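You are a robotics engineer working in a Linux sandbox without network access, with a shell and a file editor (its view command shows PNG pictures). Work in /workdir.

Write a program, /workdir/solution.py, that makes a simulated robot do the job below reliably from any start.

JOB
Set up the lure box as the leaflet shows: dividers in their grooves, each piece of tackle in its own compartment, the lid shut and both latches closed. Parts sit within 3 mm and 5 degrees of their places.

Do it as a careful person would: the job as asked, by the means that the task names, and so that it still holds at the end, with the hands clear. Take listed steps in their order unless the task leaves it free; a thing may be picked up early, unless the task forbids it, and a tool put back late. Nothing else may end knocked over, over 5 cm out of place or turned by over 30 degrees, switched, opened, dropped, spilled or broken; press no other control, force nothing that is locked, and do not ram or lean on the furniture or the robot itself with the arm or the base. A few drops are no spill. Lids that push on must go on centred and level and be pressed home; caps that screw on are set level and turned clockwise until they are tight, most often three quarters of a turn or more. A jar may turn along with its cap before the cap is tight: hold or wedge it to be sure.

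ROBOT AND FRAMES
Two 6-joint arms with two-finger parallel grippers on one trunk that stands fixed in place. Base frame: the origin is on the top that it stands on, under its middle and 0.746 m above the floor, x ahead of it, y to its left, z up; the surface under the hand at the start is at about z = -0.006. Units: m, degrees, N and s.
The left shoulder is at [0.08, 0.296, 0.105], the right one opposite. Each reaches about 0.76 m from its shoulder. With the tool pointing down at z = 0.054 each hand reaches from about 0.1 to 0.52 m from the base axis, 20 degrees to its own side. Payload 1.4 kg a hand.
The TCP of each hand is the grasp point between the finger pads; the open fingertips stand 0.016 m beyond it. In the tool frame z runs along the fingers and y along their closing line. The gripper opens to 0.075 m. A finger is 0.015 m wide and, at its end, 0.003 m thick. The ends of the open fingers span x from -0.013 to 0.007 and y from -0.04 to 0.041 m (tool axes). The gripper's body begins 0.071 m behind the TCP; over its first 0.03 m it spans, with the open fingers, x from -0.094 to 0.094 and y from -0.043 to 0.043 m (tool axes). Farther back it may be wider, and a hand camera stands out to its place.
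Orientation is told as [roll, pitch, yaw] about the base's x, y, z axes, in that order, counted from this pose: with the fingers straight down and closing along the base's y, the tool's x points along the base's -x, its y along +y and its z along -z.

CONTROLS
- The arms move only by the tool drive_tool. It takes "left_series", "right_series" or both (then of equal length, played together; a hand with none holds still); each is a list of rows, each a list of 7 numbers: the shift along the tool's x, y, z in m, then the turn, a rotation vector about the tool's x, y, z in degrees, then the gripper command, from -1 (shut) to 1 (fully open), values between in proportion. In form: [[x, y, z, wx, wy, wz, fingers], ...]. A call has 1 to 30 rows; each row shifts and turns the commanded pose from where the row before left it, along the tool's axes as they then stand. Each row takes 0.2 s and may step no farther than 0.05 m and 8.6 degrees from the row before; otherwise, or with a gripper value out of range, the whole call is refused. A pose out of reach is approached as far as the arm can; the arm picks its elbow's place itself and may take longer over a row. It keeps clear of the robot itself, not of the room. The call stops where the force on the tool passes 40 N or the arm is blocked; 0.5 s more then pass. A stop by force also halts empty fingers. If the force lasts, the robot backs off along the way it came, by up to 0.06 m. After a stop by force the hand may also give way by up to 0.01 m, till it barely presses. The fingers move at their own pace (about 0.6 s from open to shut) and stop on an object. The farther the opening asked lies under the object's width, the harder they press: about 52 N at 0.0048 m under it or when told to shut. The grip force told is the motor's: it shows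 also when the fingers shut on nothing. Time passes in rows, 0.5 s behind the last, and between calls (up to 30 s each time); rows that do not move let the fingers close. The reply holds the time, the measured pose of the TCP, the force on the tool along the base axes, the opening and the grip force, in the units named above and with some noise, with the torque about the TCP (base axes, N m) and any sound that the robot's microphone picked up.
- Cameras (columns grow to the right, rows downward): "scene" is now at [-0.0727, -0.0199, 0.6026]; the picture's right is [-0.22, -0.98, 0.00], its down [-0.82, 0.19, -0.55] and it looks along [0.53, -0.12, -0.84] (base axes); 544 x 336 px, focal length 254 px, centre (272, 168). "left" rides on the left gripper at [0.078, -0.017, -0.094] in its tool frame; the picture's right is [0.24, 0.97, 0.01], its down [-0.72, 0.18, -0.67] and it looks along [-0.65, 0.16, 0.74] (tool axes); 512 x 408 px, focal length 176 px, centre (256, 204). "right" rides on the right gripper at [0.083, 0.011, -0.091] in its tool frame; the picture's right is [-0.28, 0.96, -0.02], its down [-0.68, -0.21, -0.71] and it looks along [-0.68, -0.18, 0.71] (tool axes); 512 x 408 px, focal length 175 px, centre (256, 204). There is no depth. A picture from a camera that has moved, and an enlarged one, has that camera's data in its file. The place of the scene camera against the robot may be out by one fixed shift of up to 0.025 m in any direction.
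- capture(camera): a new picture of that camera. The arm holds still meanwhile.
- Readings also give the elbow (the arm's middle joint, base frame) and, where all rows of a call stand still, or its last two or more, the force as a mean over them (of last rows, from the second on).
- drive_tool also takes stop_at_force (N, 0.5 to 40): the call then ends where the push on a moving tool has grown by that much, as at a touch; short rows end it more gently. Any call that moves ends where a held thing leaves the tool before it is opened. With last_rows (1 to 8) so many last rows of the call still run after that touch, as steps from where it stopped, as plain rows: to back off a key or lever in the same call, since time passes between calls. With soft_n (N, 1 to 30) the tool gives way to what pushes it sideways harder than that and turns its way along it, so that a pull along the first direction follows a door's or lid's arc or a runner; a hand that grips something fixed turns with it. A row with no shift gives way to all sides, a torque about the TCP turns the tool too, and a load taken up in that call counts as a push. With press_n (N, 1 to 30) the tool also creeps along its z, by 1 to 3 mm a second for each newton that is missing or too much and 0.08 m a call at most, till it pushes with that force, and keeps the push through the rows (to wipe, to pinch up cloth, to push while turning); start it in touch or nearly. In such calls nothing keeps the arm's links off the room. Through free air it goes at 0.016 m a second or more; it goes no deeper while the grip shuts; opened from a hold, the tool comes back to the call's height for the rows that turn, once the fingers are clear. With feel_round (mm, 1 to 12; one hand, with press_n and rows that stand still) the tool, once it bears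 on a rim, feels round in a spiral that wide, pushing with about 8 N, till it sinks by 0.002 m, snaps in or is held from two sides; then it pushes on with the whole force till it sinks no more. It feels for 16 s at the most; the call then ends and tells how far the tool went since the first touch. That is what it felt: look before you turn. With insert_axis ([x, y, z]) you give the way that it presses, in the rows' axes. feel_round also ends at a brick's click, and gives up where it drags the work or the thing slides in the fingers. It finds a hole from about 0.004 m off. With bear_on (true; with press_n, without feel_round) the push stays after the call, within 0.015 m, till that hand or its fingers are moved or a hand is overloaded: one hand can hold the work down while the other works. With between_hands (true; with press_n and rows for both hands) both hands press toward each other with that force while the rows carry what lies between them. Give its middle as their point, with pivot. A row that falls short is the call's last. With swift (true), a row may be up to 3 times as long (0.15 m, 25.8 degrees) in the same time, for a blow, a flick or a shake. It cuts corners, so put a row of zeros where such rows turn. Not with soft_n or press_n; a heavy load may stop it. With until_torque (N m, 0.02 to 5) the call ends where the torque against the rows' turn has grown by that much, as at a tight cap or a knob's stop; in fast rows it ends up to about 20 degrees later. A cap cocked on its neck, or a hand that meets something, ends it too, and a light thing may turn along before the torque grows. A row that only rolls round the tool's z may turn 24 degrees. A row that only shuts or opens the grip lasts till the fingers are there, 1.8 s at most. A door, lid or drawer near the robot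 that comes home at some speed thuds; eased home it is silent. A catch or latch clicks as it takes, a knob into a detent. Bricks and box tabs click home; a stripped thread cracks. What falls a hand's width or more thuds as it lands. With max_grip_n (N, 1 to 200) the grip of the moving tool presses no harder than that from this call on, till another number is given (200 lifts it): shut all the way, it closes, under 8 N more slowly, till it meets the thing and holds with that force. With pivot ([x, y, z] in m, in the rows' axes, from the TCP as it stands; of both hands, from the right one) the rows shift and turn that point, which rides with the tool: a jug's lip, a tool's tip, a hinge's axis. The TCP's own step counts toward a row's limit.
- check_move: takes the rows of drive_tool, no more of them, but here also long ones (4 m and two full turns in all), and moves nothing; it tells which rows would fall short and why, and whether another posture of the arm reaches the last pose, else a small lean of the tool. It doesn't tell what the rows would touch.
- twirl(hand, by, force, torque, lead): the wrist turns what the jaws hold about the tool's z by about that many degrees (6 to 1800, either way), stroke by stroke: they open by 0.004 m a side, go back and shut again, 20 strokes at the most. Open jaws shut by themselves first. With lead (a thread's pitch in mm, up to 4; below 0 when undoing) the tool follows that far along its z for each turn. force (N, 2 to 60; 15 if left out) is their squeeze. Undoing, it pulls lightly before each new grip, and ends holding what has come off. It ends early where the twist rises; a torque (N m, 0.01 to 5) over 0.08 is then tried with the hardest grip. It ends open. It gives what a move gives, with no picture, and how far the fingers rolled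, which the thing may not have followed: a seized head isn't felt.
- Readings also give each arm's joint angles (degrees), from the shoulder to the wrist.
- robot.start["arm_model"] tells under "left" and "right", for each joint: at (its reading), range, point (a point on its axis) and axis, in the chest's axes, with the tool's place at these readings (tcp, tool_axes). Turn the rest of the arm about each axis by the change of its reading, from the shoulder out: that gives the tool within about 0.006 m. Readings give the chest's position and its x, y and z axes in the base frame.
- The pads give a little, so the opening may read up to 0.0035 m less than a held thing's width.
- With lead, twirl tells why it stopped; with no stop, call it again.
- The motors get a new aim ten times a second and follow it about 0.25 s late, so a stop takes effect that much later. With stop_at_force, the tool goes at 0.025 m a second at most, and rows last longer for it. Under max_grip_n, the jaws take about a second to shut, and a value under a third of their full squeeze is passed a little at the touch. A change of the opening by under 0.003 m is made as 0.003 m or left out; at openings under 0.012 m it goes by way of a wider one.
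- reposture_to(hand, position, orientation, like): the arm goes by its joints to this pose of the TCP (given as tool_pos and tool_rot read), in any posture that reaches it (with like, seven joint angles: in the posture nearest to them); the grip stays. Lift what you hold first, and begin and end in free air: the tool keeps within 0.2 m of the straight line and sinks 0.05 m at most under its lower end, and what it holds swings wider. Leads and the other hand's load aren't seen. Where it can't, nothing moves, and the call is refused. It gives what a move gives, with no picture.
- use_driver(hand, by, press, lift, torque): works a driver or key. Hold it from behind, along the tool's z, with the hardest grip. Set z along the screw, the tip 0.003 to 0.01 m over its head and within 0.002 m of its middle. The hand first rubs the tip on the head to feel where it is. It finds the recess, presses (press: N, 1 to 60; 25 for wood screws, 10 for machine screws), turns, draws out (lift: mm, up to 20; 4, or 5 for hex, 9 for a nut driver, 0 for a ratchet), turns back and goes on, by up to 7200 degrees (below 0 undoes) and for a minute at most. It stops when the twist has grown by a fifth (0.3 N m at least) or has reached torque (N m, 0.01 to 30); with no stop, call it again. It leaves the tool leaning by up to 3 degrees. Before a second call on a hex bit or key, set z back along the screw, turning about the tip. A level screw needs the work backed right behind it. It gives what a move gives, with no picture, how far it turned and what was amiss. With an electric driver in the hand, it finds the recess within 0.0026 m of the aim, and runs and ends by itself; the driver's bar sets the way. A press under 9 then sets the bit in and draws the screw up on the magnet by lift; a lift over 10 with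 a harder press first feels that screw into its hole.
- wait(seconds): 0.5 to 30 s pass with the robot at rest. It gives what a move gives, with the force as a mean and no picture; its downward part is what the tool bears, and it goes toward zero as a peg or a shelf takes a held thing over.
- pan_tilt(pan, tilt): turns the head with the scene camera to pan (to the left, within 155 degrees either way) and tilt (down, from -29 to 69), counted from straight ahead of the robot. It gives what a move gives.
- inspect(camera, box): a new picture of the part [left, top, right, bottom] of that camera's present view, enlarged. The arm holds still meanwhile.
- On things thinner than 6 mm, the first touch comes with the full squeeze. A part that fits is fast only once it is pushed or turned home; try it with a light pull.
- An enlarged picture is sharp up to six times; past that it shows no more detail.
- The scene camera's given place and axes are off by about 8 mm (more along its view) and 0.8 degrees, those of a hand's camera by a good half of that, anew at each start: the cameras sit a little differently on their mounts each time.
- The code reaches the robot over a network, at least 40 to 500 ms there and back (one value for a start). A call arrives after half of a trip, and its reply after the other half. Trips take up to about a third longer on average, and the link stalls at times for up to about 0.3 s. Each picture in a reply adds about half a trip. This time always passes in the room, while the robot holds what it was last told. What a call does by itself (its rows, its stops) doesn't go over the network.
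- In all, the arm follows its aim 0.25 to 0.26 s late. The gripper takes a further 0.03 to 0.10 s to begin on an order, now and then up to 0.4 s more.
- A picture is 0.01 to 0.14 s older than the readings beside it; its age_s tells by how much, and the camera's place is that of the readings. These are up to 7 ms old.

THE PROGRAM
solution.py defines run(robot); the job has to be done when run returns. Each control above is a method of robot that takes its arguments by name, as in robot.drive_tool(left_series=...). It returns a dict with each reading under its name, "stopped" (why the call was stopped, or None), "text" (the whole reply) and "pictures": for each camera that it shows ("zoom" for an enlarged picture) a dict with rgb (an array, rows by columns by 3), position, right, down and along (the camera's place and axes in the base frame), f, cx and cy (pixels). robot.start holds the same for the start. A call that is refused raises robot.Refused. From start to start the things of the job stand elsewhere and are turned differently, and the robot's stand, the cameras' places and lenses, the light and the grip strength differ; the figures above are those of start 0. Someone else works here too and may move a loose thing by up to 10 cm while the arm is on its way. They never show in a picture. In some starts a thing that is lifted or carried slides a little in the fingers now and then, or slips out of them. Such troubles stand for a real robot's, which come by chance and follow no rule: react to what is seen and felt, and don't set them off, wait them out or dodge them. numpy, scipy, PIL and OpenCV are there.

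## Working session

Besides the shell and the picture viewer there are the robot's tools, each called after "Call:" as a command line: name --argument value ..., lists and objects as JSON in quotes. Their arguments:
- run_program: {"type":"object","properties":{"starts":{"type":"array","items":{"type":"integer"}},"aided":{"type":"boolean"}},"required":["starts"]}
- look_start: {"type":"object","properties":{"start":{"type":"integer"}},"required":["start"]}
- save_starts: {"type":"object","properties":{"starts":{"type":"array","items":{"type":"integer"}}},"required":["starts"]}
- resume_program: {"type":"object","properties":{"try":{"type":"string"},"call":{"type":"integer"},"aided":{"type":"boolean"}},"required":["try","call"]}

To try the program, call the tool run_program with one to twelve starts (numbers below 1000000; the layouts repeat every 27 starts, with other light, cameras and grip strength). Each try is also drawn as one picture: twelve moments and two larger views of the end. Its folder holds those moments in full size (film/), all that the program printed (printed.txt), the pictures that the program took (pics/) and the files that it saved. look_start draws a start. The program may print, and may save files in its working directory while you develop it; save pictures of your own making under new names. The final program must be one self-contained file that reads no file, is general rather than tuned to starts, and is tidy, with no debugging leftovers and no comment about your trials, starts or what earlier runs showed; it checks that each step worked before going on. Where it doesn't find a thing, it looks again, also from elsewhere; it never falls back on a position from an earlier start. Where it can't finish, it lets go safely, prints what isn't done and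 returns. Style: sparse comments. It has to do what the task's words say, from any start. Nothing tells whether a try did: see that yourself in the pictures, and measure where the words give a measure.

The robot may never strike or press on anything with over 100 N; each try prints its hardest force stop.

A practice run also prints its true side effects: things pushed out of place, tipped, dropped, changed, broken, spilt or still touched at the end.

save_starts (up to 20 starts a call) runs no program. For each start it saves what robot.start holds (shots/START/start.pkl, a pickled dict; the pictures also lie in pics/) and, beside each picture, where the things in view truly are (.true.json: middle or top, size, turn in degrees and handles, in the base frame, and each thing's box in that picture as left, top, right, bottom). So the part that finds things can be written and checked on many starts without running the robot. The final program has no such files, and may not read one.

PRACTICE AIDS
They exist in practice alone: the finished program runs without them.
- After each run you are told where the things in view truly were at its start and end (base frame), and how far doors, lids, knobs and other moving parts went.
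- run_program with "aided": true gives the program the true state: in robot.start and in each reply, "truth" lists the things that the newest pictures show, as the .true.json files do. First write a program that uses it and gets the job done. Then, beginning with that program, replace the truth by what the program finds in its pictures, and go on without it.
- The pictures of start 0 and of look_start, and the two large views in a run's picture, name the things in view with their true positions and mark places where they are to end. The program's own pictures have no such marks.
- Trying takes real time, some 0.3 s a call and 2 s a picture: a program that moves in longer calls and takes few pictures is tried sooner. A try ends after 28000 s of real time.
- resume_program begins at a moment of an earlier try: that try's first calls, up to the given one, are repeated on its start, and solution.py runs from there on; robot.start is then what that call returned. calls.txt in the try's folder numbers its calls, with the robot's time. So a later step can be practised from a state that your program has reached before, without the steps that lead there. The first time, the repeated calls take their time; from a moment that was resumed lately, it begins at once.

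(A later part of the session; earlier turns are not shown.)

```bash
cd /workdir/dev; cat p6_scene.py
```

```text
# ---------------------------------------------------------------- the things of the job

GROOVES = [(k * PITCH, -ROW) for k in (-2, -1, 0, 1)] + [(k * PITCH, ROW) for k in (-1, 1)]
SLOT_SHAPE = Shape(corners(block(pose([0, 0, RACK[2]]), [-0.0022, -RACK[1], -0.0001], [0.0022, RACK[1], 0])))
RACK_PARTS = [(Shape(corners(block(pose(), RACK * [-1, -1, 0], RACK)), 'wood'), pose())] + [(SLOT_SHAPE, pose([x, 0, 0])) for x in SLOTS]


def lid_frame(B, angle):
    return B @ pose([0, 0.087, BOX[2]], rx(-angle))


def lid_block(B, angle):
    return block(lid_frame(B, angle), [-BOX[0], -LID, -0.001], [BOX[0], 0, 0.005])


def tab_block(B, angle):
    return block(lid_frame(B, angle), [-0.03, -0.184, -0.001], [0.03, 0, 0.005])


def latch_frame(B, x, angle):
    return B @ pose([x, -0.088, 0.022], rx(angle))


def disc(radius, bottom, top, tint=None):
    return Shape(np.vstack([ring(radius, bottom, 40), ring(radius, top, 40)]), tint)


class Part:
    """A thing to grip. It is at T on the table, at seat in the box or at slot in the rack; place is the seat it is to have.

    It is gripped at the height grip with the force squeeze; where it is alike, it may be let go in any of its yaws.
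    """

    T, seat, slot, place, done = None, None, None, None, False
    squeeze, slack, leans, alike = 15, 0.014, (0,), True


class Divider(Part):
    name, width, slack, grip, squeeze, yaws = 'divider', 0.003, 0.02, 0.028, 200, (90, 270)
    points = np.vstack([lattice([-0.0015, 0.0015], [-0.0395, 0.0395], [0.004, 0.035]),
                        lattice([-0.0006, 0.0006], [-0.0375, 0.0375], [0, 0.039])])
    shapes, racked_shape = [Shape(points, 'light')], Shape(points)
    balls = np.c_[lattice([0], np.linspace(-0.036, 0.036, 7), [0.003, 0.02, 0.036]), np.full(21, 0.003)]

    def __init__(self, x):
        self.slot, self.measured = pose([x, 0, SLOT_FLOOR]), False

    def solid(self, T):
        return block(T, DIVIDER * [-1, -1, 0], DIVIDER)


class Round(Part):
    yaws, turns, anchor = range(0, 360, 15), 1, (0, 0)

    def __init__(self, name, colour, x, radius, level):
        self.name, self.mark, self.level, self.place = name, colour, level, pose([x, -ROW, FLOOR])
        self.balls = np.vstack([np.c_[ring(self.width / 2 - 0.008, z, 8), np.full(8, 0.008)] for z in (0.008, self.height - 0.008)])
        self.score = round_score(colour, radius, level)

    def solid(self, T):
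        return drum(T, self.width / 2, 0, self.height)


class Bobber(Round):
    width, height, grip, leans = 0.031, 0.034, 0.014, (0, -20, 20)

    def __init__(self, colour, x):
        super().__init__(colour + ' bobber', colour, x, 0.015, 0.015)
        rings = [ring(0.0155 * np.cos(a), 0.014 + 0.0155 * np.sin(a), 32) for a in rad(np.arange(-64, 90, 12))]
        self.shapes = [Shape(np.vstack(rings[4:]), colour), Shape(np.vstack(rings)), disc(0.003, 0.0339, 0.034)]


class Tub(Round):
    width, height, grip = 0.032, 0.028, 0.021

    def __init__(self, name, colour, x):
        super().__init__(name + ' tub', colour, x, 0.016, 0.025)
        self.shapes = [disc(0.016, 0.0205, 0.0277, colour)]


class Spool(Round):
    width, height, grip = 0.056, 0.018, 0.011

    def __init__(self, x):
        super().__init__('leader spool', 'pink', x, 0.0215, 0.018)
        self.shapes = [disc(0.0215, 0.0179, 0.018, 'pink'), disc(0.028, 0.016, 0.018)]


class Bait(Part):
    width, height, grip, level, yaws, turns, alike, leans = 0.019, 0.018, 0.009, 0.01, (0, 180), 16, False, (0, -15, 15)
    profile = np.array([[-31, -29, -25, -18, -10, -3, 5, 13, 21, 28, 31], [1.5, 4, 6.5, 8.5, 9.4, 9.5, 9, 7.8, 5.8, 3.3, 1.2],
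                        [1.5, 4, 6.2, 8.1, 8.9, 9, 8.5, 7.4, 5.5, 3.1, 1.2]]).T / 1000
    points = np.vstack([np.c_[np.full(20, x), ring(1, 0, 20)[:, :2] * [wide, high] + [0, 0.009]] for x, wide, high in profile])
    lip = Shape(corners(block(pose([-0.0265, -0.0055, 0.009], rz(220)), [0, -0.0006, -0.0055], [0.0125, 0.0006, 0.0055])))
    balls = beads([-0.028, 0, 0.009, 0.009], [0.026, 0, 0.009, 0.009], 5)

    def __init__(self, colour, x):
        self.name, self.place, self.score = colour + ' crankbait', pose([x + 0.0022, ROW + 0.0005, FLOOR]), bait_score(colour)
        if colour == 'white':
            self.mark, self.anchor, self.shapes = 'red', (-0.024, 0), [Shape(self.points), Shape(self.points[:80], 'red'), self.lip]
        else:
            self.mark, self.anchor, self.shapes = colour, (0, 0), [Shape(self.points, colour), self.lip]

    def solid(self, T):
        return block(T, [-0.037, -0.013, 0], [0.035, 0.01, self.height], 0.008)


class Handle(Part):
    """A place where the box or the rack is gripped to slide it."""

    yaws, squeeze, alike = (0, 180), 200, False

    def __init__(self, name, width, grip, seat=None, slot=None):
        self.name, self.width, self.grip, self.seat, self.slot = name, width, grip, seat, slot


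def fence(*points):
    """Balls along the lines through these points."""
    return np.vstack([beads([*a, 0.003], [*b, 0.003], int(norm(np.subtract(a, b)) / 0.015) + 2) for a, b in zip(points, points[1:])])


HANDLES = {'rack': [Handle('rack', 2 * RACK[1], 0.01, slot=pose([x, 0, 0])) for x in (0, -0.034, 0.034, -0.068, 0.068, -0.09, 0.09)],
           'box': [Handle('box', WALL, 0.041, seat=pose([x, y, 0], rz(a)))
                   for x, y, a in [(x, 0, 0) for x in (-0.022, 0.022, -0.066, 0.066, -0.11, 0.11)] +
                   [(x, y, 90) for x in (-0.1335, 0.1335) for y in (-0.03, 0.03)]]}
OUTLINES = {'rack': fence(*[(0.1 * i, 0.045 * j, 0.01) for i, j in ((1, 1), (1, -1), (-1, -1), (-1, 1), (1, 1))]),
            'box': np.vstack([fence((0, -0.085, 0.02), (0.057, -0.115, 0.02), (0.093, -0.115, 0.02), (0.133, -0.085, 0.02),
                                    (0.133, 0.087, 0.02), (0, 0.087, 0.02)) * [side, 1, 1, 1] for side in (1, -1)] +
                             [fence((0.133, 0.09, 0.045), (0.133, 0.2, 0.177), (-0.133, 0.2, 0.177), (-0.133, 0.09, 0.045))])}


def tackle_list():
    """The tackle in the leaflet's order."""
    return [Bobber('red', -0.1105), Tub('split shot', 'blue', -0.066), Bobber('yellow', -0.022), Tub('swivel', 'purple', 0.022),
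            Spool(0.0885), Bait('orange', -2 * PITCH), Bait('blue', 0), Bait('white', 2 * PITCH)]


class Scene:
    """Where everything is."""

    def __init__(self, rig):
        self.rig, self.tackle, self.dividers = rig, tackle_list(), [Divider(x) for x in SLOTS]
        self.lid, self.latches, self.rack, self.furniture = LID_OPEN, {x: LATCH_OPEN for x in LATCHES}, None, []
        self.supposed_box = None

    @property
    def B(self):
        return self.rig.known.box() if self.supposed_box is None else self.supposed_box

    @property
    def z(self):
        return self.B[2, 3]

    @property
    def bands(self):
        return box_bands if self.lid else shut_box_bands

    @property
    def racked(self):
        return [d for d in self.dividers if d.slot is not None]

    def where(self, thing):
        if thing.slot is not None:
            return None if self.rack is None else self.rack @ thing.slot
        return thing.T if thing.seat is None else self.B @ thing.seat

    def pose_of(self, body):
        return self.B if body == 'box' else self.rack

    def supposing(self, body, T):
        """The scene as it would be with the 'box' or the 'rack' at T."""
        scene = copy.copy(self)
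        scene.supposed_box, scene.rack = (T, self.rack) if body == 'box' else (None, T)
        return scene

    def blocks(self, skip=()):
        B, (x, y, z) = self.B, BOX
        out = self.furniture + [block(B, [-x, c - WALL / 2, 0], [x, c + WALL / 2, z]) for c in (WALL / 2 - y, 0, y - WALL / 2)]
        out += [block(B, [c - WALL / 2, -y, 0], [c + WALL / 2, y, z]) for c in (WALL / 2 - x, x - WALL / 2)]
        if 'ribs' not in skip:
            out += [block(B, [k * PITCH - 0.0036, a, 0], [k * PITCH + 0.0036, b, 0.043]) for k in range(-2, 3)
                    for a, b in ((-y, -0.079), (-0.0045, 0.0045), (0.079, y))]
        if 'lid' not in skip:
            out += [lid_block(B, self.lid), tab_block(B, self.lid)]
        out += [block(latch_frame(B, c, angle), [-0.018, -0.008, -0.003], [0.018, 0.007, 0.031])
                for c, angle in self.latches.items() if c not in skip]
        if self.rack is not None and 'rack' not in skip:
            out.append(block(self.rack, RACK * [-1, -1, 0], RACK))
        return out + [t.solid(self.where(t)) for t in self.dividers + self.tackle if t not in skip and self.where(t) is not None]

    def space(self, arm, width, load=None, skip=(), dip=0.0, planning=False):
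        """The arm's free space. For planning, the other arm counts as parked."""
        others = [around(part) for part in arm.other.parts(arm.other.parked if planning else None)]
        return Space(arm, self.blocks(skip) + others, self.z, width, load, dip)

    def open_to(self, P, margin=0.0):
        return Solids(self.furniture + FRAME).distances(P).min(0) > margin

    def mask(self, view, also=()):
        """The view with the box, the furniture and these solids hidden."""
        latches = [block(latch_frame(self.B, x, a), [-0.02, -0.009, -0.004], [0.02, 0.008, 0.033]) for x, a in self.latches.items()]
        return view.without(self.furniture + latches + [block(self.B, BOX * [-1, -1, 0], BOX)] + list(also))

    def screens(self, views, T, skip):
        """The solids that may stand between the cameras and a thing at T."""
        blocks = self.blocks(['lid', 'ribs', *skip])
        sight = np.vstack([np.linspace(T[:3, 3], view.T[:3, 3], 20) for view in views])
        return list(itertools.compress(blocks, Solids(blocks).distances(sight).min(1) < 0.06))

    def find_box(self, views, centre, reach):
        """The box's rough pose. A short search also allows for the tackle in it and for a shut lid."""
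        look, least = ('green', 0.75) if reach > 0.3 else ('dusky', 0.5)
        starts = seeds(views, look, self.z + 0.025, lambda P: norm(P - centre, axis=1) < reach, 150)
        T, score = spot(views, box_score(look), starts, self.z, 16, 0.13, spread=0.02)
        log('rough box', score)
        return T if score > least else None

    def find_furniture(self, views):
        def near(P):
            return norm(P - self.B[:3, 3], axis=1) < 0.75

        self.furniture = []
        wall, score = spot(views, wall_score, seeds(views, 'olive', self.z, near, 200), self.z, 24, 0.5, spread=0.03)
        if score > 0.1 and (apply(inv(wall), [self.B[:3, 3], *ARM_BASE.values()])[:, 1] < -0.05).all():
            self.furniture.append(block(wall, [-2, 0, 0], [2, 1, 2]))
        starts = seeds(views, 'busy', self.z + 0.044, lambda P: near(P) & self.open_to(P), 900)
        leaflet, score = spot(views, leaflet_score, starts, self.z, 18, 0.2, (-0.106, 0.026), 0.015)
        if score > 0.55:
            wide, high = LEAFLET_SIZE
            self.furniture += [block(leaflet @ LEAFLET, [-wide - 0.005, -0.003, 0], [wide + 0.005, 0.01, high + 0.005]),
                               block(leaflet, [-wide, 0.09, 0], [wide, 0.2, 0.15])]
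        return score > 0.55

    def find_rack(self, views, centre, reach):
        """Looks for the block with the dividers. Returns whether it was found."""
        views = [self.mask(view) for view in views]
        starts = seeds(views, 'slats', self.z + 0.03, lambda P: norm(P - centre, axis=1) < reach, 600)
        T, _ = spot(views, rack_score, starts, self.z, 12, 0.1, spread=0.015)
        if T is None:
            return False
        starts = apply(T, lattice(np.linspace(-0.03, 0.03, 21), [-0.01, 0, 0.01], [0]))
        T, _ = spot(views, slots_score, starts, self.z, 60, 0.08, spread=0.003)
        if self.rack is not None and T[:3, 0] @ self.rack[:3, 0] < 0:
            T = T @ pose(R=rz(180))
        return self.sight_rack(views, [T @ pose([k * (SLOTS[1] - SLOTS[0]), 0, 0]) for k in (0, -1, 1)]) and self.sight_rack(views)

    def sight_rack(self, views, guesses=None):
        """Measures the block, and how the dividers stand in its slots."""
        guesses = [T @ pose([x, 0, 0]) for T in guesses or [self.rack] for x in (0, -0.005, 0.005)]
        T, quality = max((match(views, RACK_PARTS, T, [0.004, 0.006, 0, 0, 0, 0.03], [d.solid(T @ d.slot) for d in self.racked])
                          for T in guesses), key=lambda fit: fit[1])
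        log('rack', T[:3, 3], yaw_of(T), quality)
        if quality > 0.2:
            self.rack = T
            for d in self.racked:
                self.sight_slot(d, views)
        return quality > 0.2

    def sight_slot(self, d, views):
        before, pivot = self.where(d), 0.006 * UP
        slant = max(abs(unit(apply(inv(before), view.T[:3, 3]))[0]) for view in views)
        if d.measured and not 0.15 < slant < 0.6:
            return
        screens, starts = self.screens(views, before, [d]), itertools.product([0] if d.measured else [0, -0.016, 0.016], [-4, 4])
        T, quality = max((match(views, [(d.racked_shape, pose())], before @ pose(pivot + [0, y, 0], ry(lean)) @ pose(-pivot),
                                [0.0005, 0.006, 0.0005, 0, 0.05, 0.006], screens, pivot) for y, lean in starts), key=lambda fit: fit[1])
        if quality > 0.25:
            d.slot, d.measured = d.slot @ pose([0, (inv(before) @ T)[1, 3], 0]), slant > 0.15

    def find_tackle(self, thing, views, centre, reach):
        """Looks for one piece of tackle on the table. Returns whether it was found."""
        others = [t.solid(t.T) for t in self.tackle if t is not thing and t.T is not None]
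        views = [self.mask(view, others) for view in views]
        starts = seeds(views, thing.mark, self.z + thing.level, lambda P: norm(P - centre, axis=1) < reach)
        T, score = spot(views, thing.score, starts, self.z, thing.turns, 0.03, thing.anchor, 0.004)
        if score < 0.55:
            return False
        T, quality = self.fit_on_table(thing, views, T)
        log('found', thing.name, T[:3, 3], yaw_of(T), score, quality)
        if quality > 0.2:
            thing.T = T
        return quality > 0.2

    def fit_on_table(self, thing, views, T):
        guesses, sigma = [T] if thing.alike else [T, T @ pose(R=rz(180))], [0.003, 0.003, 0.0003, 0, 0, 0.12 * (not thing.alike)]
        return max((self.outline(thing, views, T, sigma) for T in guesses), key=lambda fit: fit[1])

    def outline(self, thing, views, T, sigma):
        return match(views, [(shape, pose()) for shape in thing.shapes], T, sigma, self.screens(views, T, [thing]), thing.grip * UP)

    def refresh(self, view, but=None):
        """Notes the tackle that has been moved, as far as this view tells."""
        for thing in self.tackle:
            if thing is not but and thing.T is not None:
                score = thing.score(lambda name, points, unseen=0.0: gather([view], name, apply(thing.T, points)[None], unseen))
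                before = thing.T
                if score[0] < 0.4 and self.find_tackle(thing, [view], before[:3, 3], 0.13) and norm(gap(before, thing.T)[:3]) < 0.015:
                    thing.T = before

    def free_spots(self, view, reserved=()):
        """Bare places on the table, each with its distance to the nearest thing."""
        P = lattice(np.arange(0.1, 0.6, 0.02), np.arange(-0.7, 0.4, 0.02), [self.z])
        patch = np.vstack([ring(0.02, 0, 6), ring(0.04, 0), ring(0.055, 0, 24)])
        bare = gather([self.mask(view)], 'plain', P[:, None] + patch).min(1) > 0.3
        room = Solids(self.blocks() + FRAME + [block(self.B, BOX * [-1, -1, 0], BOX + [0, 0.11, 0]), *reserved]).distances(P).min(0)
        return P[bare & (room > 0.05)], room[bare & (room > 0.05)]

    def sight_latch(self, x, view):
        """Measures a latch's angle by its orange outline."""
        orange, scores = (layer(view, 'orange') - 0.4) * (view.hidden == 0), []
        for angle in range(int(LATCH_OPEN) + 1):
            mask, T = np.zeros_like(view.hidden), latch_frame(self.B, x, angle)
            for lo, hi in (([-0.018, -0.0035, 0.002], [0.018, -0.0005, 0.03]), ([-0.018, -0.009, 0.0275], [0.018, 0.0065, 0.031])):
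                view.paint(mask, corners(block(T, lo, hi)))
            scores.append(orange[mask > 0].sum() / (np.count_nonzero(mask) + 50))
        log('latch', x, np.argmax(scores), max(scores))
        if max(scores) > 0.1:
            self.latches[x] = float(np.argmax(scores))
        return max(scores) > 0.1
```

```bash
cd /workdir/dev; cat p7_plan.py; cat r10.py mk.sh st.py
```

```text
# ---------------------------------------------------------------- choosing grasps

PAD = np.array([-0.001, 0.0, TIP - 0.005])
TILTS = (0, -8, -15, -22, -30, -36, -42, -43.5, -45, -48, -51, 10, 20, 30, 40)
Hold = namedtuple('Hold', 'merit arm tilt lean yaw out')


def leeway(way):
    """The degrees by which these joint settings stay off the joints' limits and off the stretched elbow."""
    return np.minimum(np.array(way) - Q_LOW - [0, 0, 19, 0, 0, 0], Q_HIGH - way).min()


def grasp(thing, T, hold):
    """The tool's pose for a hold on the thing at T. The flattest holds, for the farthest reach, stay short of its middle."""
    R = rz(hold.yaw) @ rx(hold.lean) @ DOWN @ ry(hold.tilt)
    low = ((FINGER[:, :3] - PAD) @ (R[2] * [1, 0, 1]) - FINGER[:, 3]).min() - abs(R[2, 1]) * (thing.width + thing.slack) / 2
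    short = ramp(hold.tilt, -42, -45) * (0.003 + 0.2 * thing.width) * unit(R[:, 2] * [1, 1, 0])
    return T @ pose(max(thing.grip, 0.0025 - low) * UP - R @ PAD - short, R)


def offset_in(tool, G):
    """How far a thing sits off its hold when the fingers close at tool instead of G; they centre it on their line."""
    miss = inv(tool) @ G
    return pose(miss[:3, 3] * [1, 0, 1], rot(rotvec(miss[:3, :3]) * [0, 1, 0]))


def rated(thing, T, hold, space, boxed):
    """The hold with its merit (about the clearance in mm) and its way out, or None where it is impossible."""
    G, best = grasp(thing, T, hold), None
    q = hold.arm.solve(G, 2)
    room, own = (-1, -1) if q is None else space.gaps(q)
    if min(room, own) < -0.001:
        return None
    ways = [0.05 * UP] if boxed else [0.035 * UP] + [0.03 * unit(UP - 2 * G[:3, 2]) + 0.005 * UP] * (not isinstance(thing, Divider))
    for out in ways:
        above = hold.arm.solve(shifted(G, out), 2)
        if above is not None:
            least, own_least = np.minimum((room, own), space.gaps(above))
            limit = min(leeway([q, above]), 10)
            merit = (1000 * min(3 * least + 0.004 if boxed else least, 0.012, own_least / 2, 0.0015 * limit) +
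                     0.2 * limit - 0.03 * abs(hold.tilt) - 0.15 * abs(hold.lean) - 2 * ramp(hold.tilt, -42, -45))
            if min(least, own_least) > -0.001 and (best is None or merit > best.merit + 0.5):
                best = hold._replace(merit=merit, out=out)
    return best


def grip_space(scene, thing, arm, boxed):
    return scene.space(arm, min(OPEN, thing.width + (0.006 if boxed else thing.slack)), skip=[thing], dip=0.02, planning=True)


def holds(scene, thing, T, boxed, styles=None):
    """All holds on the thing at T, best first. A style is (arm, tilt, lean)."""
    styles = styles or list(itertools.product(scene.rig.able, TILTS, thing.leans))
    spaces = {arm: grip_space(scene, thing, arm, boxed) for arm in {style[0] for style in styles}}
    found = [rated(thing, T, Hold(0, *style, yaw, None), spaces[style[0]], boxed) for style in styles for yaw in thing.yaws]
    return sorted(filter(None, found), key=lambda hold: -hold.merit)


def styles_of(found, count):
    """The best few styles of each arm among these holds."""
    styles = list(dict.fromkeys(hold[1:4] for hold in found))
    return [s for k, s in enumerate(styles) if sum(better[0] is s[0] for better in styles[:k]) < count]


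def top(found):
    return found[0][0] if found else -np.inf


def pairs(thing, firsts, lasts):
    """(merit, first, last) for the holds at two places that are one and the same in the hand, best first."""
    def kind(hold):
        return hold[1:4 if thing.alike else 5]

    best = {kind(hold): hold for hold in reversed(lasts)}
    found = [(a, best[kind(a)]) for a in firsts if kind(a) in best]
    return sorted([(min(a.merit, b.merit) + 0.1 * (a.merit + b.merit) - 3 * (not a.arm.calibrated), a, b) for a, b in found],
                  key=lambda leg: -leg[0])


def stopover(scene, thing, firsts, lasts, spots):
    """A place on the table where the thing can be taken anew: (merit, the legs that lead there, its pose)."""
    styles, (P, room), best = [styles_of(firsts, 4), styles_of(lasts, 3)], spots, (-np.inf, [], None)
    if not (firsts and lasts):
        return best
    start = firsts[0].arm.T if scene.where(thing) is None else scene.where(thing)
    cost = 0.08 * (norm(P - start[:3, 3], axis=1) + norm(P - scene.B[:3, 3], axis=1)) - np.minimum(room, 0.11)
    for arm, tilt, _ in (styles[0][0], styles[1][0]):
        cost += 4 * (norm(P[:, :2] - ARM_BASE[arm.side][:2], axis=1) - 0.33 + 0.003 * tilt) ** 2
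    for k in range(min(len(P), 70)):
        p = P[np.argmin(cost)]
        cost += 0.1 * np.exp(-(norm(P - p, axis=1) / 0.025) ** 2)
        for yaw in [0] if thing.alike else range(0, 360, 30):
            S = pose(p, rz(yaw))
            there = pairs(thing, firsts, holds(scene, thing, S, False, styles[0]))
            onward = there and pairs(thing, holds(scene, thing, S, False, styles[1]), lasts)
            if onward:
                merits = top(there), top(onward)
                best = max(best, (0.8 * min(merits) + 0.2 * max(merits), there, S), key=lambda found: found[0])
        if best[0] > min(top(firsts), top(lasts)) - 0.2 * k:
            break
    return best


# ---------------------------------------------------------------- sliding the box or the rack

Slide = namedtuple('Slide', 'merit goal handle hold in_the_way')


def between(A, B, n):
    return [nudged(A, gap(A, B) * s) for s in np.linspace(0, 1, n)]


def poses_around(T, reach, step, turns):
    """Poses near T, each with the length of the way there."""
    steps = np.arange(-reach, reach + 1e-6, step)
    return [(np.hypot(x, y) + 0.002 * abs(a), nudged(T, [x, y, 0, 0, 0, rad(a)])) for x in steps for y in steps for a in turns]


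def best_slide(scene, body, goals, worth, view, movable):
    """The best slide of a body to one of the goals (cost, pose); worth(scene) rates the outcome, up to 10.

    Only the movable tackle may be in its way.
    """
    start, outline = scene.pose_of(body), OUTLINES[body]
    loose = [t for t in scene.dividers + scene.tackle if t.T is not None]
    solids = Solids([t.solid(t.T) for t in loose] + scene.supposing(body, pose(9 * UP)).blocks(loose) + FRAME)
    view, options = scene.mask(view, [(T, half + 0.01, r) for T, half, r in scene.blocks()]), []
    needed = np.minimum(solids.distances(apply(start, outline[:, :3])).min(1) - 0.002, 0.016)
    for cost, goal in goals:
        swept = np.vstack([apply(T, outline[:, :3]) for T in between(start, goal, 7)[1:]])
        hit = solids.distances(swept).min(1) < needed
        in_the_way = list(itertools.compress(loose, hit))
        if not hit[len(loose):].any() and all(t in movable for t in in_the_way):
            strange = (gather([view], 'pale', swept[swept[:, 2] < scene.z + 0.03], 1.0) < 0.3).mean()
            options.append((cost + 0.15 * len(in_the_way) + 2 * strange, goal, in_the_way))
    best = Slide(-12, None, None, None, None)
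    for cost, goal, in_the_way in sorted(options, key=lambda option: option[0]):
        if 10 - 30 * cost <= best.merit:
            break
        merit = min(worth(scene.supposing(body, goal)), 10) - 30 * cost
        for k, handle in enumerate(HANDLES[body]):
            if merit - 0.1 * k <= best.merit:
                break
            found = None
            for there in (scene.supposing(body, T) for T in between(start, goal, 3)):
                here = holds(there, handle, there.where(handle), body == 'box', found and styles_of(found, 20))
                found = here if found is None else [first._replace(merit=m) for m, first, _ in pairs(handle, found, here)]
                if not found:
                    break
            if merit - 0.1 * k + min(top(found) - 7, 0) > best.merit:
                best = Slide(merit - 0.1 * k + min(top(found) - 7, 0), goal, handle, found[0], in_the_way)
    return best if best.hold else None


# ---------------------------------------------------------------- strokes for the lid and the latches

CAGE, CAGE_DEPTH, PINCH = 0.06, 0.02, 0.045
Stroke = namedtuple('Stroke', 'merit arm style')


def fingertips(B, point, lean, yaw, tilt):
    """The tool's pose with the fingertips' middle at a point of the box."""
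    R = rx(lean) @ ry(tilt) @ rz(yaw) @ DOWN
    return B @ pose(point - TIP * R[:, 2], R)


def lid_stroke(B, x, first_lean, last_lean, yaw, tilt, end=0):
    """Comes down over the lid's edge with open fingers, and takes it along to the angle end."""
    poses = []
    for angle in np.arange(LID_OPEN + 4, end, -5):
        lean = np.interp(angle, [20, LID_OPEN], [last_lean, first_lean])
        aside = (CAGE / 2 - 0.002) * np.clip((90 - angle) / 20, -1, 1)
        tips = apply(lid_frame(pose(), angle), [x, -LID, 0.002]) + rx(lean) @ [0, aside, -CAGE_DEPTH]
        poses.append(fingertips(B, tips + max(0, BOX[2] + 0.004 + np.sin(rad(lean)) * CAGE / 2 - tips[2]) * UP, lean, yaw, tilt))
    away = [shifted(poses[-1], B[:3, :3] @ d) for d in ([0, -0.022, 0.002], [0, -0.025, 0.025])]
    return [shifted(poses[0], 0.04 * B[:3, :3] @ rx(first_lean) @ UP)] + poses + away * (end == 0)


def lid_styles():
    lid, hand = Solids([lid_block(pose(), 90), tab_block(pose(), 90)]), np.vstack([PALM, HEEL, *STALK.values()]) * [1, 0, 1, 1]
    for x, yaw, tilt in itertools.product((-0.118, 0.118, -0.082, 0.082, -0.046, 0.046), (0, 180), range(-60, 61, 10)):
        if lid.clearance(moved(fingertips(pose(), apply(lid_frame(pose(), 90), [x, CAGE_DEPTH - LID, 0]), 0, yaw, tilt), hand)) > 0.006:
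            for first, last in itertools.product((-20, -35, -5, 10), (35, 20, 5, -10)):
                yield 0.08 * abs(tilt) + 0.08 * abs(first + 20) + 0.25 * (35 - last), (x, first, last, yaw, tilt)


def latch_stroke(B, x, lean, yaw, tilt):
    """Swings a latch up against the lid with the back of the shut fingers."""
    poses, thickness = [], 0.002 + 0.004 * abs(np.sin(rad(yaw)))
    for angle in np.linspace(LATCH_OPEN, 7, 10):
        lip = apply(latch_frame(pose(), x, angle), [0, -0.009, 0.0295])
        poses.append(fingertips(B, lip - rx(lean) @ [0, thickness, np.interp(angle, [7, 50], [0.01, 0.015])], lean, yaw, tilt))
    out = -B[:3, 1]
    return ([shifted(poses[0], 0.014 * out + 0.04 * B[:3, :3] @ rx(lean) @ UP), shifted(poses[0], 0.011 * out)] + poses +
            [shifted(poses[-1], 0.008 * out), shifted(poses[-1], 0.01 * out + 0.035 * UP)])


def pinch_stroke(B, x, lean, yaw, tilt):
    """Sets one finger on the lid and the other before the latch."""
    T = fingertips(B, np.array([x, -0.063, LID_TOP]) - rx(lean) @ [0, PINCH / 2, 0], lean, yaw, tilt)
    return [shifted(T, 0.035 * B[:3, :3] @ rx(lean) @ UP), T]


def latch_styles(x, leans=(25, 15, 5, -5), yaws=range(0, -181, -30)):
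    for lean, yaw, tilt in itertools.product(leans, yaws, range(-40, 41, 10)):
        yield 0.15 * abs(tilt) + 0.4 * abs(lean - leans[0]) + 2 * abs(np.sin(rad(yaw))), (x, lean, yaw, tilt)


def strokes(scene, stroke, styles, width, skip):
    """The ways to make a stroke, best first. A style is (cost, the stroke's arguments)."""
    found, styles = [], sorted(styles)
    for arm in scene.rig.able:
        space = scene.space(arm, width, skip=skip, dip=0.02, planning=True)
        for cost, style in styles:
            merit = 22 - cost - 6 * (not arm.calibrated)
            if len(found) > 5 and merit < found[5].merit:
                break
            poses = stroke(scene.B, *style)
            poses = poses[:-1:1 + len(poses) // 10] + poses[-1:]
            way = list(itertools.takewhile(lambda q: q is not None, (arm.solve(T, 3) for T in poses)))
            if len(way) == len(poses):
                room, own = np.min([space.gaps(q) for q in way], axis=0)
                if min(room, own) > 0:
                    merit += 1000 * min(room, own / 2, 0.002 * leeway(way), 0.02) + 0.1 * min(leeway(way), 20) - 22
                    found = sorted(found + [Stroke(merit, arm, style)], key=lambda s: -s.merit)
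    return found


def latch_room(scene):
    """How well the arms get at the latches."""
    return min(top(strokes(scene, latch_stroke, latch_styles(x), 0, ['lid', x])) for x in LATCHES)


JOB, plain_run = [], run


def run(robot):
    import time; t0=time.time()
    robot = Logged(robot) if type(robot).__name__!='Replay' else robot
    try:
        plain_run(robot); job=JOB[0]
        job.rig.close_up(job.face(job.scene.B[:3,3]),job.box_outline())
    except Exception as e:
        if type(e).__name__=='End': raise
        import traceback; log(traceback.format_exc()); print(traceback.format_exc()[-400:])
    print('END',round(time.time()-t0),round(time.process_time()),__import__('resource').getrusage(0).ru_maxrss//1000)
    JOB[0].rig.turn_head(120,0); JOB[0].rig.wide('right')
#!/bin/sh
cd /workdir; cat dev/p[0-9]_*.py dev/dbg.py dev/logwrap.py dev/$1.py > solution.py; python3 -m pyflakes solution.py 2>/dev/null; python3 -c "import solution"
"""short digest of runs: per step the calls used and the troubles; at the end the true errors"""
import sys,re,glob
from lib import *
TARGET={'divider':GROOVES,'bobber':[(-.1105,-ROW),(-.022,-ROW)],'split shot tub':[(-.066,-ROW)],'swivel tub':[(.022,-ROW)],'spool':[(.0885,-ROW)],'crankbait':[(k*PITCH+.0015,ROW-.001) for k in(-2,0,2)]}
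for d in sorted(sum((glob.glob('/workdir/runs/%s*'%a) for a in sys.argv[1:]),[])):
    run=d.split('/')[-1]; lines=open(d+'/out.txt').read().split('\n'); o=[]; last=None
    for l in lines:
        w=l.split(' ',3)
        if len(w)<4 or not w[0].isdigit(): continue
        if w[2]=='==':
            step=''.join(x[0] for x in w[3].replace('the ','').split()[-2:]); n0=int(w[0]); plans=0; shown=False
        e=None
        if w[2]=='plan':
            plans+=1
            if plans==4: e='many'
        if w[2] in('TROUBLE','FAILED','LOST','STOPPED','SLIDE','NO','SHORT','Traceback','HEARD','SLIP','NOTE'): e=(w[2][0] if w[2] in('TROUBLE','HEARD') else w[2])+':'+w[3].replace('the ','')[-30:]*(w[2] in('TROUBLE','HEARD','STOPPED','NOTE'))+w[3][:5]*(w[2]=='SLIDE')
        if e and e!=last: o.append(('' if shown else '| %s@%s '%(step,w[0]))+e); shown=True
        elif e: o[-1]+='+'
        last=e or last
    print(run[4:].replace('start',''),lines[-2].split(' ')[0],' '.join(o)[:700])
```

```bash
cd /workdir/dev; cat p4_rig.py
```

```text
# ---------------------------------------------------------------- the robot: calibration, arms, cameras

class Trouble(Exception):
    """A step that did not work."""


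BARRED = 'it would meet the robot'


class Calibration:
    """What is known of the box's pose and of the errors of the joints and cameras, refined picture by picture."""

    BOX, SCENE, ARM = slice(0, 4), slice(4, 13), {'left': slice(13, 33), 'right': slice(33, 53)}
    JITTER = np.array([0.08] * 6 + [0.0003] * 3 + [0.0015] * 3)

    def __init__(self, start):
        arm = [1.5] * 6 + [0.04, 0.06, 0.3] + [0.006] * 3 + [0.007] * 3 + [0.02] * 3 + [0.003, 0.006]
        self.cov = np.diag(np.square([0, 0, 0.007, 0] + [0.014] * 3 + [0.006] * 3 + [0.012] * 3 + arm + arm))
        self.x, self.rough_box = np.zeros(len(self.cov)), pose([0, 0, -0.006])
        self.mount = {side: inv(fk(side, read_joints(start, side))) @ camera_pose(start['pictures'][side])
                      for side in ARM_BASE}
        # Amid the work the errors nearly cancel at the fingertips.
        for side, turn in (('left', -20), ('right', 20)):
            q = np.array([turn, 10.0, 95, 75, 0, 0])
            tips = np.array([self.tool(side, q, x)[:3, 3] for x in np.eye(len(self.x) + 1, len(self.x)) * 1e-6])
            J = (tips[:-1] - tips[-1]).T / 1e-6
            self.cov -= self.cov @ J.T @ np.linalg.inv(J @ self.cov @ J.T + np.eye(3) * 0.004 ** 2) @ J @ self.cov

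    def box(self, x=None):
        b = (self.x if x is None else x)[self.BOX]
        return nudged(self.rough_box, [b[0], b[1], b[2], 0, 0, b[3]])

    def joint_errors(self, side, torques, x=None):
        a = (self.x if x is None else x)[self.ARM[side]]
        return a[:6] + np.r_[0, a[6:9], 0, 0] * torques + np.array([0, 0, 0, 0.18, 0.1, 0]) * np.tanh(torques / 0.1)

    def stand(self, side, x=None):
        """How the arm truly stands against its nominal place."""
        a = (self.x if x is None else x)[self.ARM[side]]
        return nudged(pose(ARM_BASE[side]), [*a[15:19], a[19] - 0.015, 0]) @ pose(-ARM_BASE[side])

    def tool(self, side, q, x=None):
        return self.stand(side, x) @ fk(side, q + self.joint_errors(side, weight_torques(side, q), x))

    def hand_camera(self, side, x=None):
        return nudged(self.mount[side], (self.x if x is None else x)[self.ARM[side]][9:15])

    def camera(self, view, x=None, jitter=np.zeros(12)):
        x = self.x if x is None else x
        if view.camera == 'scene':
            s = x[self.SCENE]
            return nudged(shifted(view.told, s[:3]) @ nudged(pose(), s[3:]), jitter[6:])
        return nudged(self.tool(view.camera, view.q + jitter[:6], x) @ self.hand_camera(view.camera, x), jitter[6:])

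    def reset_box(self, T):
        """Starts afresh from a rough pose; the table's height is kept."""
        free = [0, 1, 3]
        self.rough_box = pose([*T[:2, 3], self.rough_box[2, 3]], T[:3, :3])
        self.x[free], self.cov[free], self.cov[:, free] = 0, 0, 0
        self.loosen_box(0.05, 12)

    def move_box(self, T):
        self.x[[0, 1, 3]] += gap(self.box(), T)[[0, 1, 5]]

    def loosen_box(self, shift, turn):
        self.cov[self.BOX, self.BOX] += np.diag(np.square([shift, shift, 0, rad(turn)]))

    def learn(self, view, place, bands, reach, least):
        """Takes in one picture of a known shape; place(x, jitter) is its pose in the camera."""
        n = len(self.x)
        prior = np.diag(np.r_[np.zeros(n), self.JITTER ** 2])
        prior[:n, :n] = self.cov
        step, cov, quality = fit_bands([(view, lambda y: place(self.x + y[:n], y[n:]), bands)], prior, reach)
        if quality > least:
            self.x, self.cov = self.x + step[:n], cov[:n, :n]
            view.T = self.camera(view, jitter=step[n:])
        return quality

    def learn_box(self, view, bands, reach, least=0.4):
        return self.learn(view, lambda x, jitter: inv(self.camera(view, x, jitter)) @ self.box(x), bands, reach, least)


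class Space:
    """Where one arm is free to be, with its fingers opened to width and a load (balls in the tool's frame).

    Fingers and load may come nearer to the table, at the height floor, by dip.
    """

    frame, travel = Solids(FRAME), np.array([0.01, 0.01, 0.008, 0.005, 0.004, 0.0025])

    def __init__(self, arm, blocks, floor, width, load=None, dip=0.0):
        self.side, self.stand, self.shunned, self.solids = arm.side, arm.stand, arm.shunned, Solids(blocks)
        parts = hand_parts(arm.side, width)
        tips = np.vstack(parts[:2] + ([] if load is None else [load]))
        self.hand = np.vstack([tips] + parts[2:4] + [p + [0, 0, 0, 0.002] for p in parts[4:]])
        self.floor = floor - dip * (np.arange(len(self.hand) + 3) < len(tips))

    def gaps(self, q):
        """The least distances to the room and to the robot itself."""
        T, (wrist, forearm, upper) = link_parts(self.side, q, self.stand)
        hand = np.vstack([moved(T, self.hand), wrist + [0, 0, 0, 0.005]])
        room = min((hand[:, 2] - hand[:, 3] - self.floor).min(), self.solids.clearance(hand))
        if room < -0.003:
            return room, 0.0
        a, d = upper[0, :3], upper[-1, :3] - upper[0, :3]
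        nearest = a + np.clip((hand[:, :3] - a) @ d / (d @ d), 0, 1)[:, None] * d
        own = min((norm(hand[:, :3] - nearest, axis=1) - hand[:, 3]).min() - 0.038,
                  self.frame.clearance(hand), self.frame.clearance(forearm))
        for far in [norm((q - shunned) * self.travel) for shunned in self.shunned]:
            own = min(own - 0.003 * (far < 0.04), 0.4 * far - 0.004)
        return min(room, self.solids.clearance(np.vstack([forearm, upper[1:]])) - 0.005), own

    def clearance(self, q):
        room, own = self.gaps(q)
        return min(room, own - 0.004)

    def passes(self, a, b, need):
        """Whether the straight way between two joint settings keeps need(q) clear."""
        length, s = np.abs(b - a) @ self.travel + 1e-9, 0.0
        while s < length:
            q = a + (b - a) * s / length
            room = self.clearance(q)
            if room < need(q):
                return False
            s += max(0.008, room)
        return True

    def route(self, a, b, margin=0.028):
        """Joint waypoints from a to b, or None. Near its ends the way may be as tight as they are."""
        if self.gaps(b)[1] < -0.003:
            return None
        ends = [(q, fk(self.side, q), self.clearance(q) - 0.002) for q in (a, b)]

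        def need(q):
            p = fk(self.side, q)[:3, 3]
            return min(margin, *(room + 0.15 * norm(p - T[:3, 3]) for _, T, room in ends))

        if self.passes(a, b, need):
            return [a, b]
        rng = np.random.default_rng(1)
        trees = [[(a, None)], [(b, None)]]
        low = np.array([min(a[0], b[0]) - 25, -50, 40, 0, -50, -115])
        high = np.array([max(a[0], b[0]) + 25, 60, 130, 86, 50, 115])
        for turn in range(500):
            goal, tips = np.clip(rng.uniform(low, high), Q_LOW + 4, Q_HIGH - 4), [None, None]
            for k in (turn % 2, 1 - turn % 2):
                node = min(trees[k], key=lambda n: np.abs(n[0] - goal) @ [2, 2, 2, 1, 1, 0.5])
                while node[0] is not goal:
                    d = goal - node[0]
                    q = goal if np.abs(d).max() <= 15 else node[0] + d * 15 / np.abs(d).max()
                    if not self.passes(q, node[0], need):
                        break
                    node = (q, node)
                    trees[k].append(node)
                tips[k], goal = node, node[0]
            if tips[0][0] is tips[1][0]:
                halves = [[], []]
                for half, node in zip(halves, tips):
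                    while node:
                        half.append(node[0])
                        node = node[1]
                return self.shortened(halves[0][::-1] + halves[1][1:], need, rng)
        return None

    def shortened(self, way, need, rng):
        for _ in range(25):
            i, j = np.sort(rng.integers(len(way), size=2))
            if j > i + 1 and self.passes(way[i], way[j], need):
                way[i:j + 1] = np.linspace(way[i], way[j], j - i + 1)
        return way


class Arm:
    """One arm. Poses and joint angles are true ones; the errors of the readings and the friction are made up for."""

    PLAY = np.array([0.18, 0.05, 0.0, 0.03, 0.08, 0.05])
    STIFFNESS = rad([80, 80, 80, 10, 10, 10])

    def __init__(self, rig, side):
        self.rig, self.side = rig, side
        self.command = read_pose(rig.reply, side)
        self.read = read_joints(rig.reply, side)
        self.aim, self.links, self.sense = self.read.copy(), self.read.copy(), np.zeros(6)
        self.opening, self.calibrated, self.refused, self.shunned = OPEN, False, None, []
        self.parked = np.array([-125.0, 0, 65, 75, 0, 0] if side == 'right' else [self.read[0], -15, 70, 70, 0, 0])
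        self.update(self.read)

    def update(self, read):
        self.read, self.width = read, self.rig.reply[self.side + '_gripper_width']
        self.links = np.clip(self.links, read - self.PLAY, read + self.PLAY)

    @property
    def q(self):
        return self.links + self.rig.known.joint_errors(self.side, weight_torques(self.side, self.links))

    @property
    def stand(self):
        return self.rig.known.stand(self.side)

    @property
    def T(self):
        return self.tool(self.q)

    @property
    def other(self):
        return self.rig.arms['left' if self.side == 'right' else 'right']

    def tool(self, q):
        return self.stand @ fk(self.side, q)

    def parts(self, q=None):
        T, links = link_parts(self.side, self.q if q is None else q, self.stand)
        return [moved(T, part) for part in hand_parts(self.side, self.width)] + links

    def solve(self, T, margin=1.0):
        q = ik(self.side, inv(self.stand) @ T)
        if q is None:
            return None
        read = q - self.rig.known.joint_errors(self.side, np.array([0, 8, 5.5, 0.1, 0, 0]))
        return q if (read > Q_LOW + margin).all() and (read < Q_HIGH - margin).all() and read[2] > 21 + margin else None

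    def aim_for(self, q, sense):
        """The joint command under which the arm, coming in these senses, rests at q."""
        torques = weight_torques(self.side, q)
        friction = np.array([0.4, 0.3, 0.2, 0.6, 0.5, 0.55]) + np.array([0, 0.1, 0.12, 0.35, 0.5, 0]) * np.abs(torques)
        sag = np.array([0, 0.02, 0.02, 0.3, 0.55, 0]) * torques
        return q - self.rig.known.joint_errors(self.side, torques) + sense * (friction + self.PLAY) - sag

    def rows(self, poses):
        """Rows for these poses, rounded as the robot rounds them, and the commands before and after each."""
        rows, commands = [], [self.command]
        for T in poses:
            D = inv(commands[-1]) @ T
            shift, turn = D[:3, 3].round(4), deg(rotvec(D[:3, :3])).round(2)
            rows.append(np.r_[shift, turn, 2 * self.opening / OPEN - 1].tolist())
            commands.append(commands[-1] @ pose(shift, rot(rad(turn))))
        return {self.side + '_series': rows}, commands

    def send(self, aims, step=0.04, rest=1, **options):
        """Drives through joint commands. Returns why the call was stopped, or None."""
        poses, visited, last, before = [], [], self.aim, self.command
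        for aim in aims:
            aim = np.clip(aim, np.maximum(Q_LOW + 0.1, [-180, -180, 18, -180, -180, -180]), Q_HIGH - 0.1)
            for n in range(1, 400):
                part = [fk(self.side, q) for q in np.linspace(last, aim, n + 1)[1:]]
                moves = np.array([gap(A, B) for A, B in zip([before] + part, part)])
                if norm(moves[:, :3], axis=1).max() < step and deg(norm(moves[:, 3:], axis=1)).max() < min(8.3, step * 300):
                    break
            poses, visited = poses + part, visited + list(np.linspace(last, aim, n + 1)[1:])
            last, before = aim, part[-1]
        space = Space(self, [around(part) for part in self.other.parts()], -1.0, OPEN)
        tight = any(min(space.gaps(q)) < 0.035 for q in visited[::-2])
        poses, visited = poses + [before] * rest, visited + [last] * rest
        for first in range(0, len(poses), 30):
            rows, commands = self.rows(poses[first:first + 30])
            short = tight and re.search(r'fall short: rows? (\d+)', self.rig.call('check_move', **rows)['text'])
            if short:
                log('BARRED', self.rig.robot.last_text[:200])
                self.refused = visited[first + int(short.group(1)) - 1]
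                return BARRED
            reply = self.rig.call('drive_tool', **rows, **options)
            short = re.search(r'arm can: rows? (\d+).*?short by ([\d.]+) m and ([\d.]+)', reply['text'])
            if reply['stopped']:
                self.command, self.aim, self.sense = read_pose(reply, self.side), self.read.copy(), np.zeros(6)
                return reply['stopped']
            if short:
                log('SHORT', short.group(0))
                A, B = commands[int(short.group(1)) - 1:][:2]
                left = (float(short.group(2)) + 0.1 * rad(float(short.group(3)))) / (norm(gap(A, B).reshape(2, 3), axis=1) @ [1, 0.1] + 1e-6)
                self.command, self.aim, self.sense = nudged(A, gap(A, B) * max(0, 1 - left)), self.read.copy(), np.zeros(6)
                self.refused = visited[first + int(short.group(1)) - 1]
                return BARRED
            self.command, self.aim = commands[-1], visited[first + len(commands) - 2]
        return None

    def follow(self, way, step=0.04, **options):
        aims, last = [], self.q
        passed = np.vstack([last] + [np.linspace(a, b, 40) for a, b in zip([last] + way, way)])
        for q in way:
            going = np.abs(q - last) > 0.06
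            self.sense = np.where(going, np.sign(q - last), self.sense)
            last = np.where(going, q, last)
            aims.append(self.aim_for(q, self.sense))
        stopped = self.send(aims, step, **options)
        if stopped == BARRED:
            self.shunned.append(passed[np.argmin(norm((passed - self.refused) * Space.travel, axis=1))])
        return stopped

    def glide(self, *poses, step=0.01, start=None, **options):
        """Moves along straight lines through these poses, as far as they are in reach."""
        way = []
        for A, B in zip((self.T if start is None else start,) + poses, poses):
            move = gap(A, B)
            n = int(max(norm(move[:3]) / 0.008, deg(norm(move[3:])) / 3)) + 1
            way += [self.solve(nudged(A, move * k / n), -3.0) for k in range(1, n + 1)]
        return self.follow(list(itertools.takewhile(lambda q: q is not None, way)), step, **options)

    def settle(self, T, within=0.0007, tries=5):
        """Works off what the friction has left of a move. Returns the distance that remains."""
        for attempt in range(tries + 1):
            miss = gap(self.T, T)
            if attempt == tries or (norm(miss[:3]) < within and norm(miss[3:]) < within * 15):
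                return norm(miss[:3])
            weight = np.array([1, 1, 1, 0.08, 0.08, 0.08])
            J = jacobian(self.side, self.q) * weight[:, None]
            moving = np.ones(6, bool)
            for least in (0.05, 0.1, None):
                turn = np.linalg.solve((J * moving).T @ (J * moving) + np.eye(6) * 0.0004 ** 2, (J * moving).T @ (weight * miss))
                if least:
                    moving &= np.abs(turn) > least
            sense = np.where(moving, np.sign(turn), self.sense)
            usual = self.aim_for(self.q + turn, sense)
            aim = np.where(sense == self.sense, np.clip(self.aim + turn, usual - 0.7, usual + 0.7), usual - 0.15 * sense)
            self.sense = sense
            if self.send([aim]):
                return norm(gap(self.T, T)[:3])

    def press(self, T, point, force):
        """Stays at T while a point of the tool pushes with this force. The soft joints are loaded so that it does not skid."""
        q = self.solve(T, -5)
        q = self.q if q is None else q
        torques = deg(jacobian(self.side, q)).T @ np.r_[force, np.cross(T[:3, :3] @ point, force)]
        self.sense = np.where(np.abs(torques) > 1, np.sign(torques), 0.0)
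        aim = self.aim_for(q, self.sense)
        return self.send([aim, aim + torques / self.STIFFNESS], 0.004, rest=3)

    def set_fingers(self, opening, force=None):
        self.opening = float(np.clip(opening, 0, OPEN))
        self.send([], rest=1, **({} if force is None else {'max_grip_n': force}))
        for _ in range(3):
            before = self.width
            if abs(before - self.opening) < 0.001:
                break
            self.send([], rest=2)
            if abs(self.width - before) < 0.0005:
                break

    def has(self, thing):
        return self.opening == 0 and max(0.0006, 0.7 * thing.width - 0.002) < self.width < 1.2 * thing.width + 0.002


class Rig:
    def __init__(self, robot):
        self.robot, self.reply = robot, robot.start
        self.known = Calibration(robot.start)
        self.arms = {side: Arm(self, side) for side in ('right', 'left')}
        self.lenses = dict(robot.start['pictures'])
        self.able, self.sounds = list(self.arms.values()), []

    def call(self, name, **arguments):
        reply = getattr(self.robot, name)(**arguments)
        if reply.get('heard'):
            self.sounds.append(str(reply['heard']))
        if 'right_tool_pos' in reply:
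            self.reply = reply
            for arm in self.arms.values():
                arm.update(read_joints(reply, arm.side))
        return reply

    def view(self, camera, pic, white=None):
        view = View(pic, None)
        view.camera, view.told = camera, camera_pose(pic)
        if camera != 'scene':
            arm = self.arms[camera]
            arm.update(joints_near(camera, arm.read, view.told @ inv(self.known.mount[camera]), 0.5))
            view.q = arm.links
        view.T = self.known.camera(view)
        for side, arm in self.arms.items():
            for k, part in enumerate(arm.parts()):
                if side != camera or k != 6:
                    view.hide(part, 0.002 if side == camera and k < 6 else 0.008)
        for solid in FRAME:
            view.hide(corners(solid))
        view.white = table_colour(view) if white is None else white
        return view

    def wide(self, camera):
        self.lenses[camera] = self.call('capture', camera=camera)['pictures'][camera]
        return self.view(camera, self.lenses[camera])

    def turn_head(self, pan, tilt):
        self.call('pan_tilt', pan=float(np.clip(pan, -150, 150)), tilt=float(np.clip(tilt, 0, 68)))
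        return self.wide('scene')

    def close_up(self, whole, points, tiles=1):
        """An enlarged picture of these points in the latest wide view, put together from up to so many tiles."""
        left, top, w, h = cv2.boundingRect(whole.paint(np.zeros_like(whole.hidden), points))
        span, middle = np.array([w, h]), np.array([left + w / 2, top + h / 2])
        grids = [np.array([i, j]) for i in (1, 2, 3) for j in (1, 2, 3) if i * j <= tiles]
        grid = min(grids, key=lambda g: max(1 / 6, ((span / g + 2) / whole.size).max()) * g.prod() ** 0.15)
        share = max(((span / grid + 2) / whole.size).max(), 1 / 6)
        if min(w, h) < 2 or share > 0.85:
            return whole
        size = np.round(whole.size * share).astype(int)
        total = np.minimum((size - 2) * grid + 2, whole.size)
        corner = np.clip(np.round(middle - total / 2), 0, whole.size - total).astype(int)
        mosaic = None
        for i, j in np.ndindex(*grid):
            at = corner + (total - size) * [i, j] // np.maximum(grid - 1, 1)
            tile = self.call('inspect', camera=whole.camera, box=np.r_[at, at + size].tolist())['pictures']['zoom']
            gain = (whole.rgb[at[1]:at[1] + size[1], at[0]:at[0] + size[0]].mean((0, 1)) + 1) / (np.mean(tile['rgb'], (0, 1)) + 1)
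            if mosaic is None:
                shape = tuple((total * tile['f'] / whole.f).astype(int))
                mosaic = dict(tile, rgb=np.zeros(shape[::-1] + (3,), np.float32))
            A = np.float32([[1, 0, mosaic['cx'] - tile['cx']], [0, 1, mosaic['cy'] - tile['cy']]])
            here = cv2.warpAffine(np.ones(tile['rgb'].shape[:2], np.float32), A, shape) > 0.01
            mosaic['rgb'][here] = cv2.warpAffine(np.float32(tile['rgb'] * gain), A, shape, borderMode=cv2.BORDER_REPLICATE)[here]
        view = self.view(whole.camera, mosaic, whole.white)
        view.T = whole.T @ inv(whole.told) @ view.told
        return view
```

```bash
cd /workdir/dev; sleep 240; cat /tmp/f1.txt; ps aux | grep f1.py | head -3; df -h /workdir | tail -1
```

```text
029_start108 0.68  ls:3 oc:1 rb:4 sst:0 yb:2 st:1 bc:7 wc:2
agent    18213  0.0  0.0   4320  2664 ?        S    04:54   0:00 grep f1.py
/dev/vda        252G  3.7G   78G   5% /
```

```bash
cd /workdir/dev; ls ../runs | tr '\n' ' '; time OMP_NUM_THREADS=1 timeout 570 python3 f1.py '02[3-9]' 03
```

```text
002_start1 004_start0 005_start11 005_start18 005_start21 005_start24 005_start25 005_start3 005_start4 005_start7 006_start0 007_start0 008_start0 010_start0 011_start0 011_start17 011_start21 011_start3 012_start0 015_start0 015_start108 016_start0 017_start0 018_start0 019_start0 020_start0 021_start108 021_start113 021_start114 021_start119 022_start113 022_start114 022_start119 023_start108 023_start113 023_start114 023_start119 024_start114 024_start119 025_start114 026_start109 027_start114 028_start108 028_start119 029_start108 029_start110 029_start112 029_start114 029_start115 029_start116 029_start117 029_start118 030_start111 030_start114 030_start121 031_start111 031_start113 031_start114 031_start121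 032_start112 033_start217 033_start219 033_start221 033_start224 033_start238 033_start241 029_start108 0.68  ls:3 oc:1 rb:4 sst:0 yb:2 st:1 bc:7 wc:2
real	0m2.833s
user	0m4.630s
sys	0m0.350s
```

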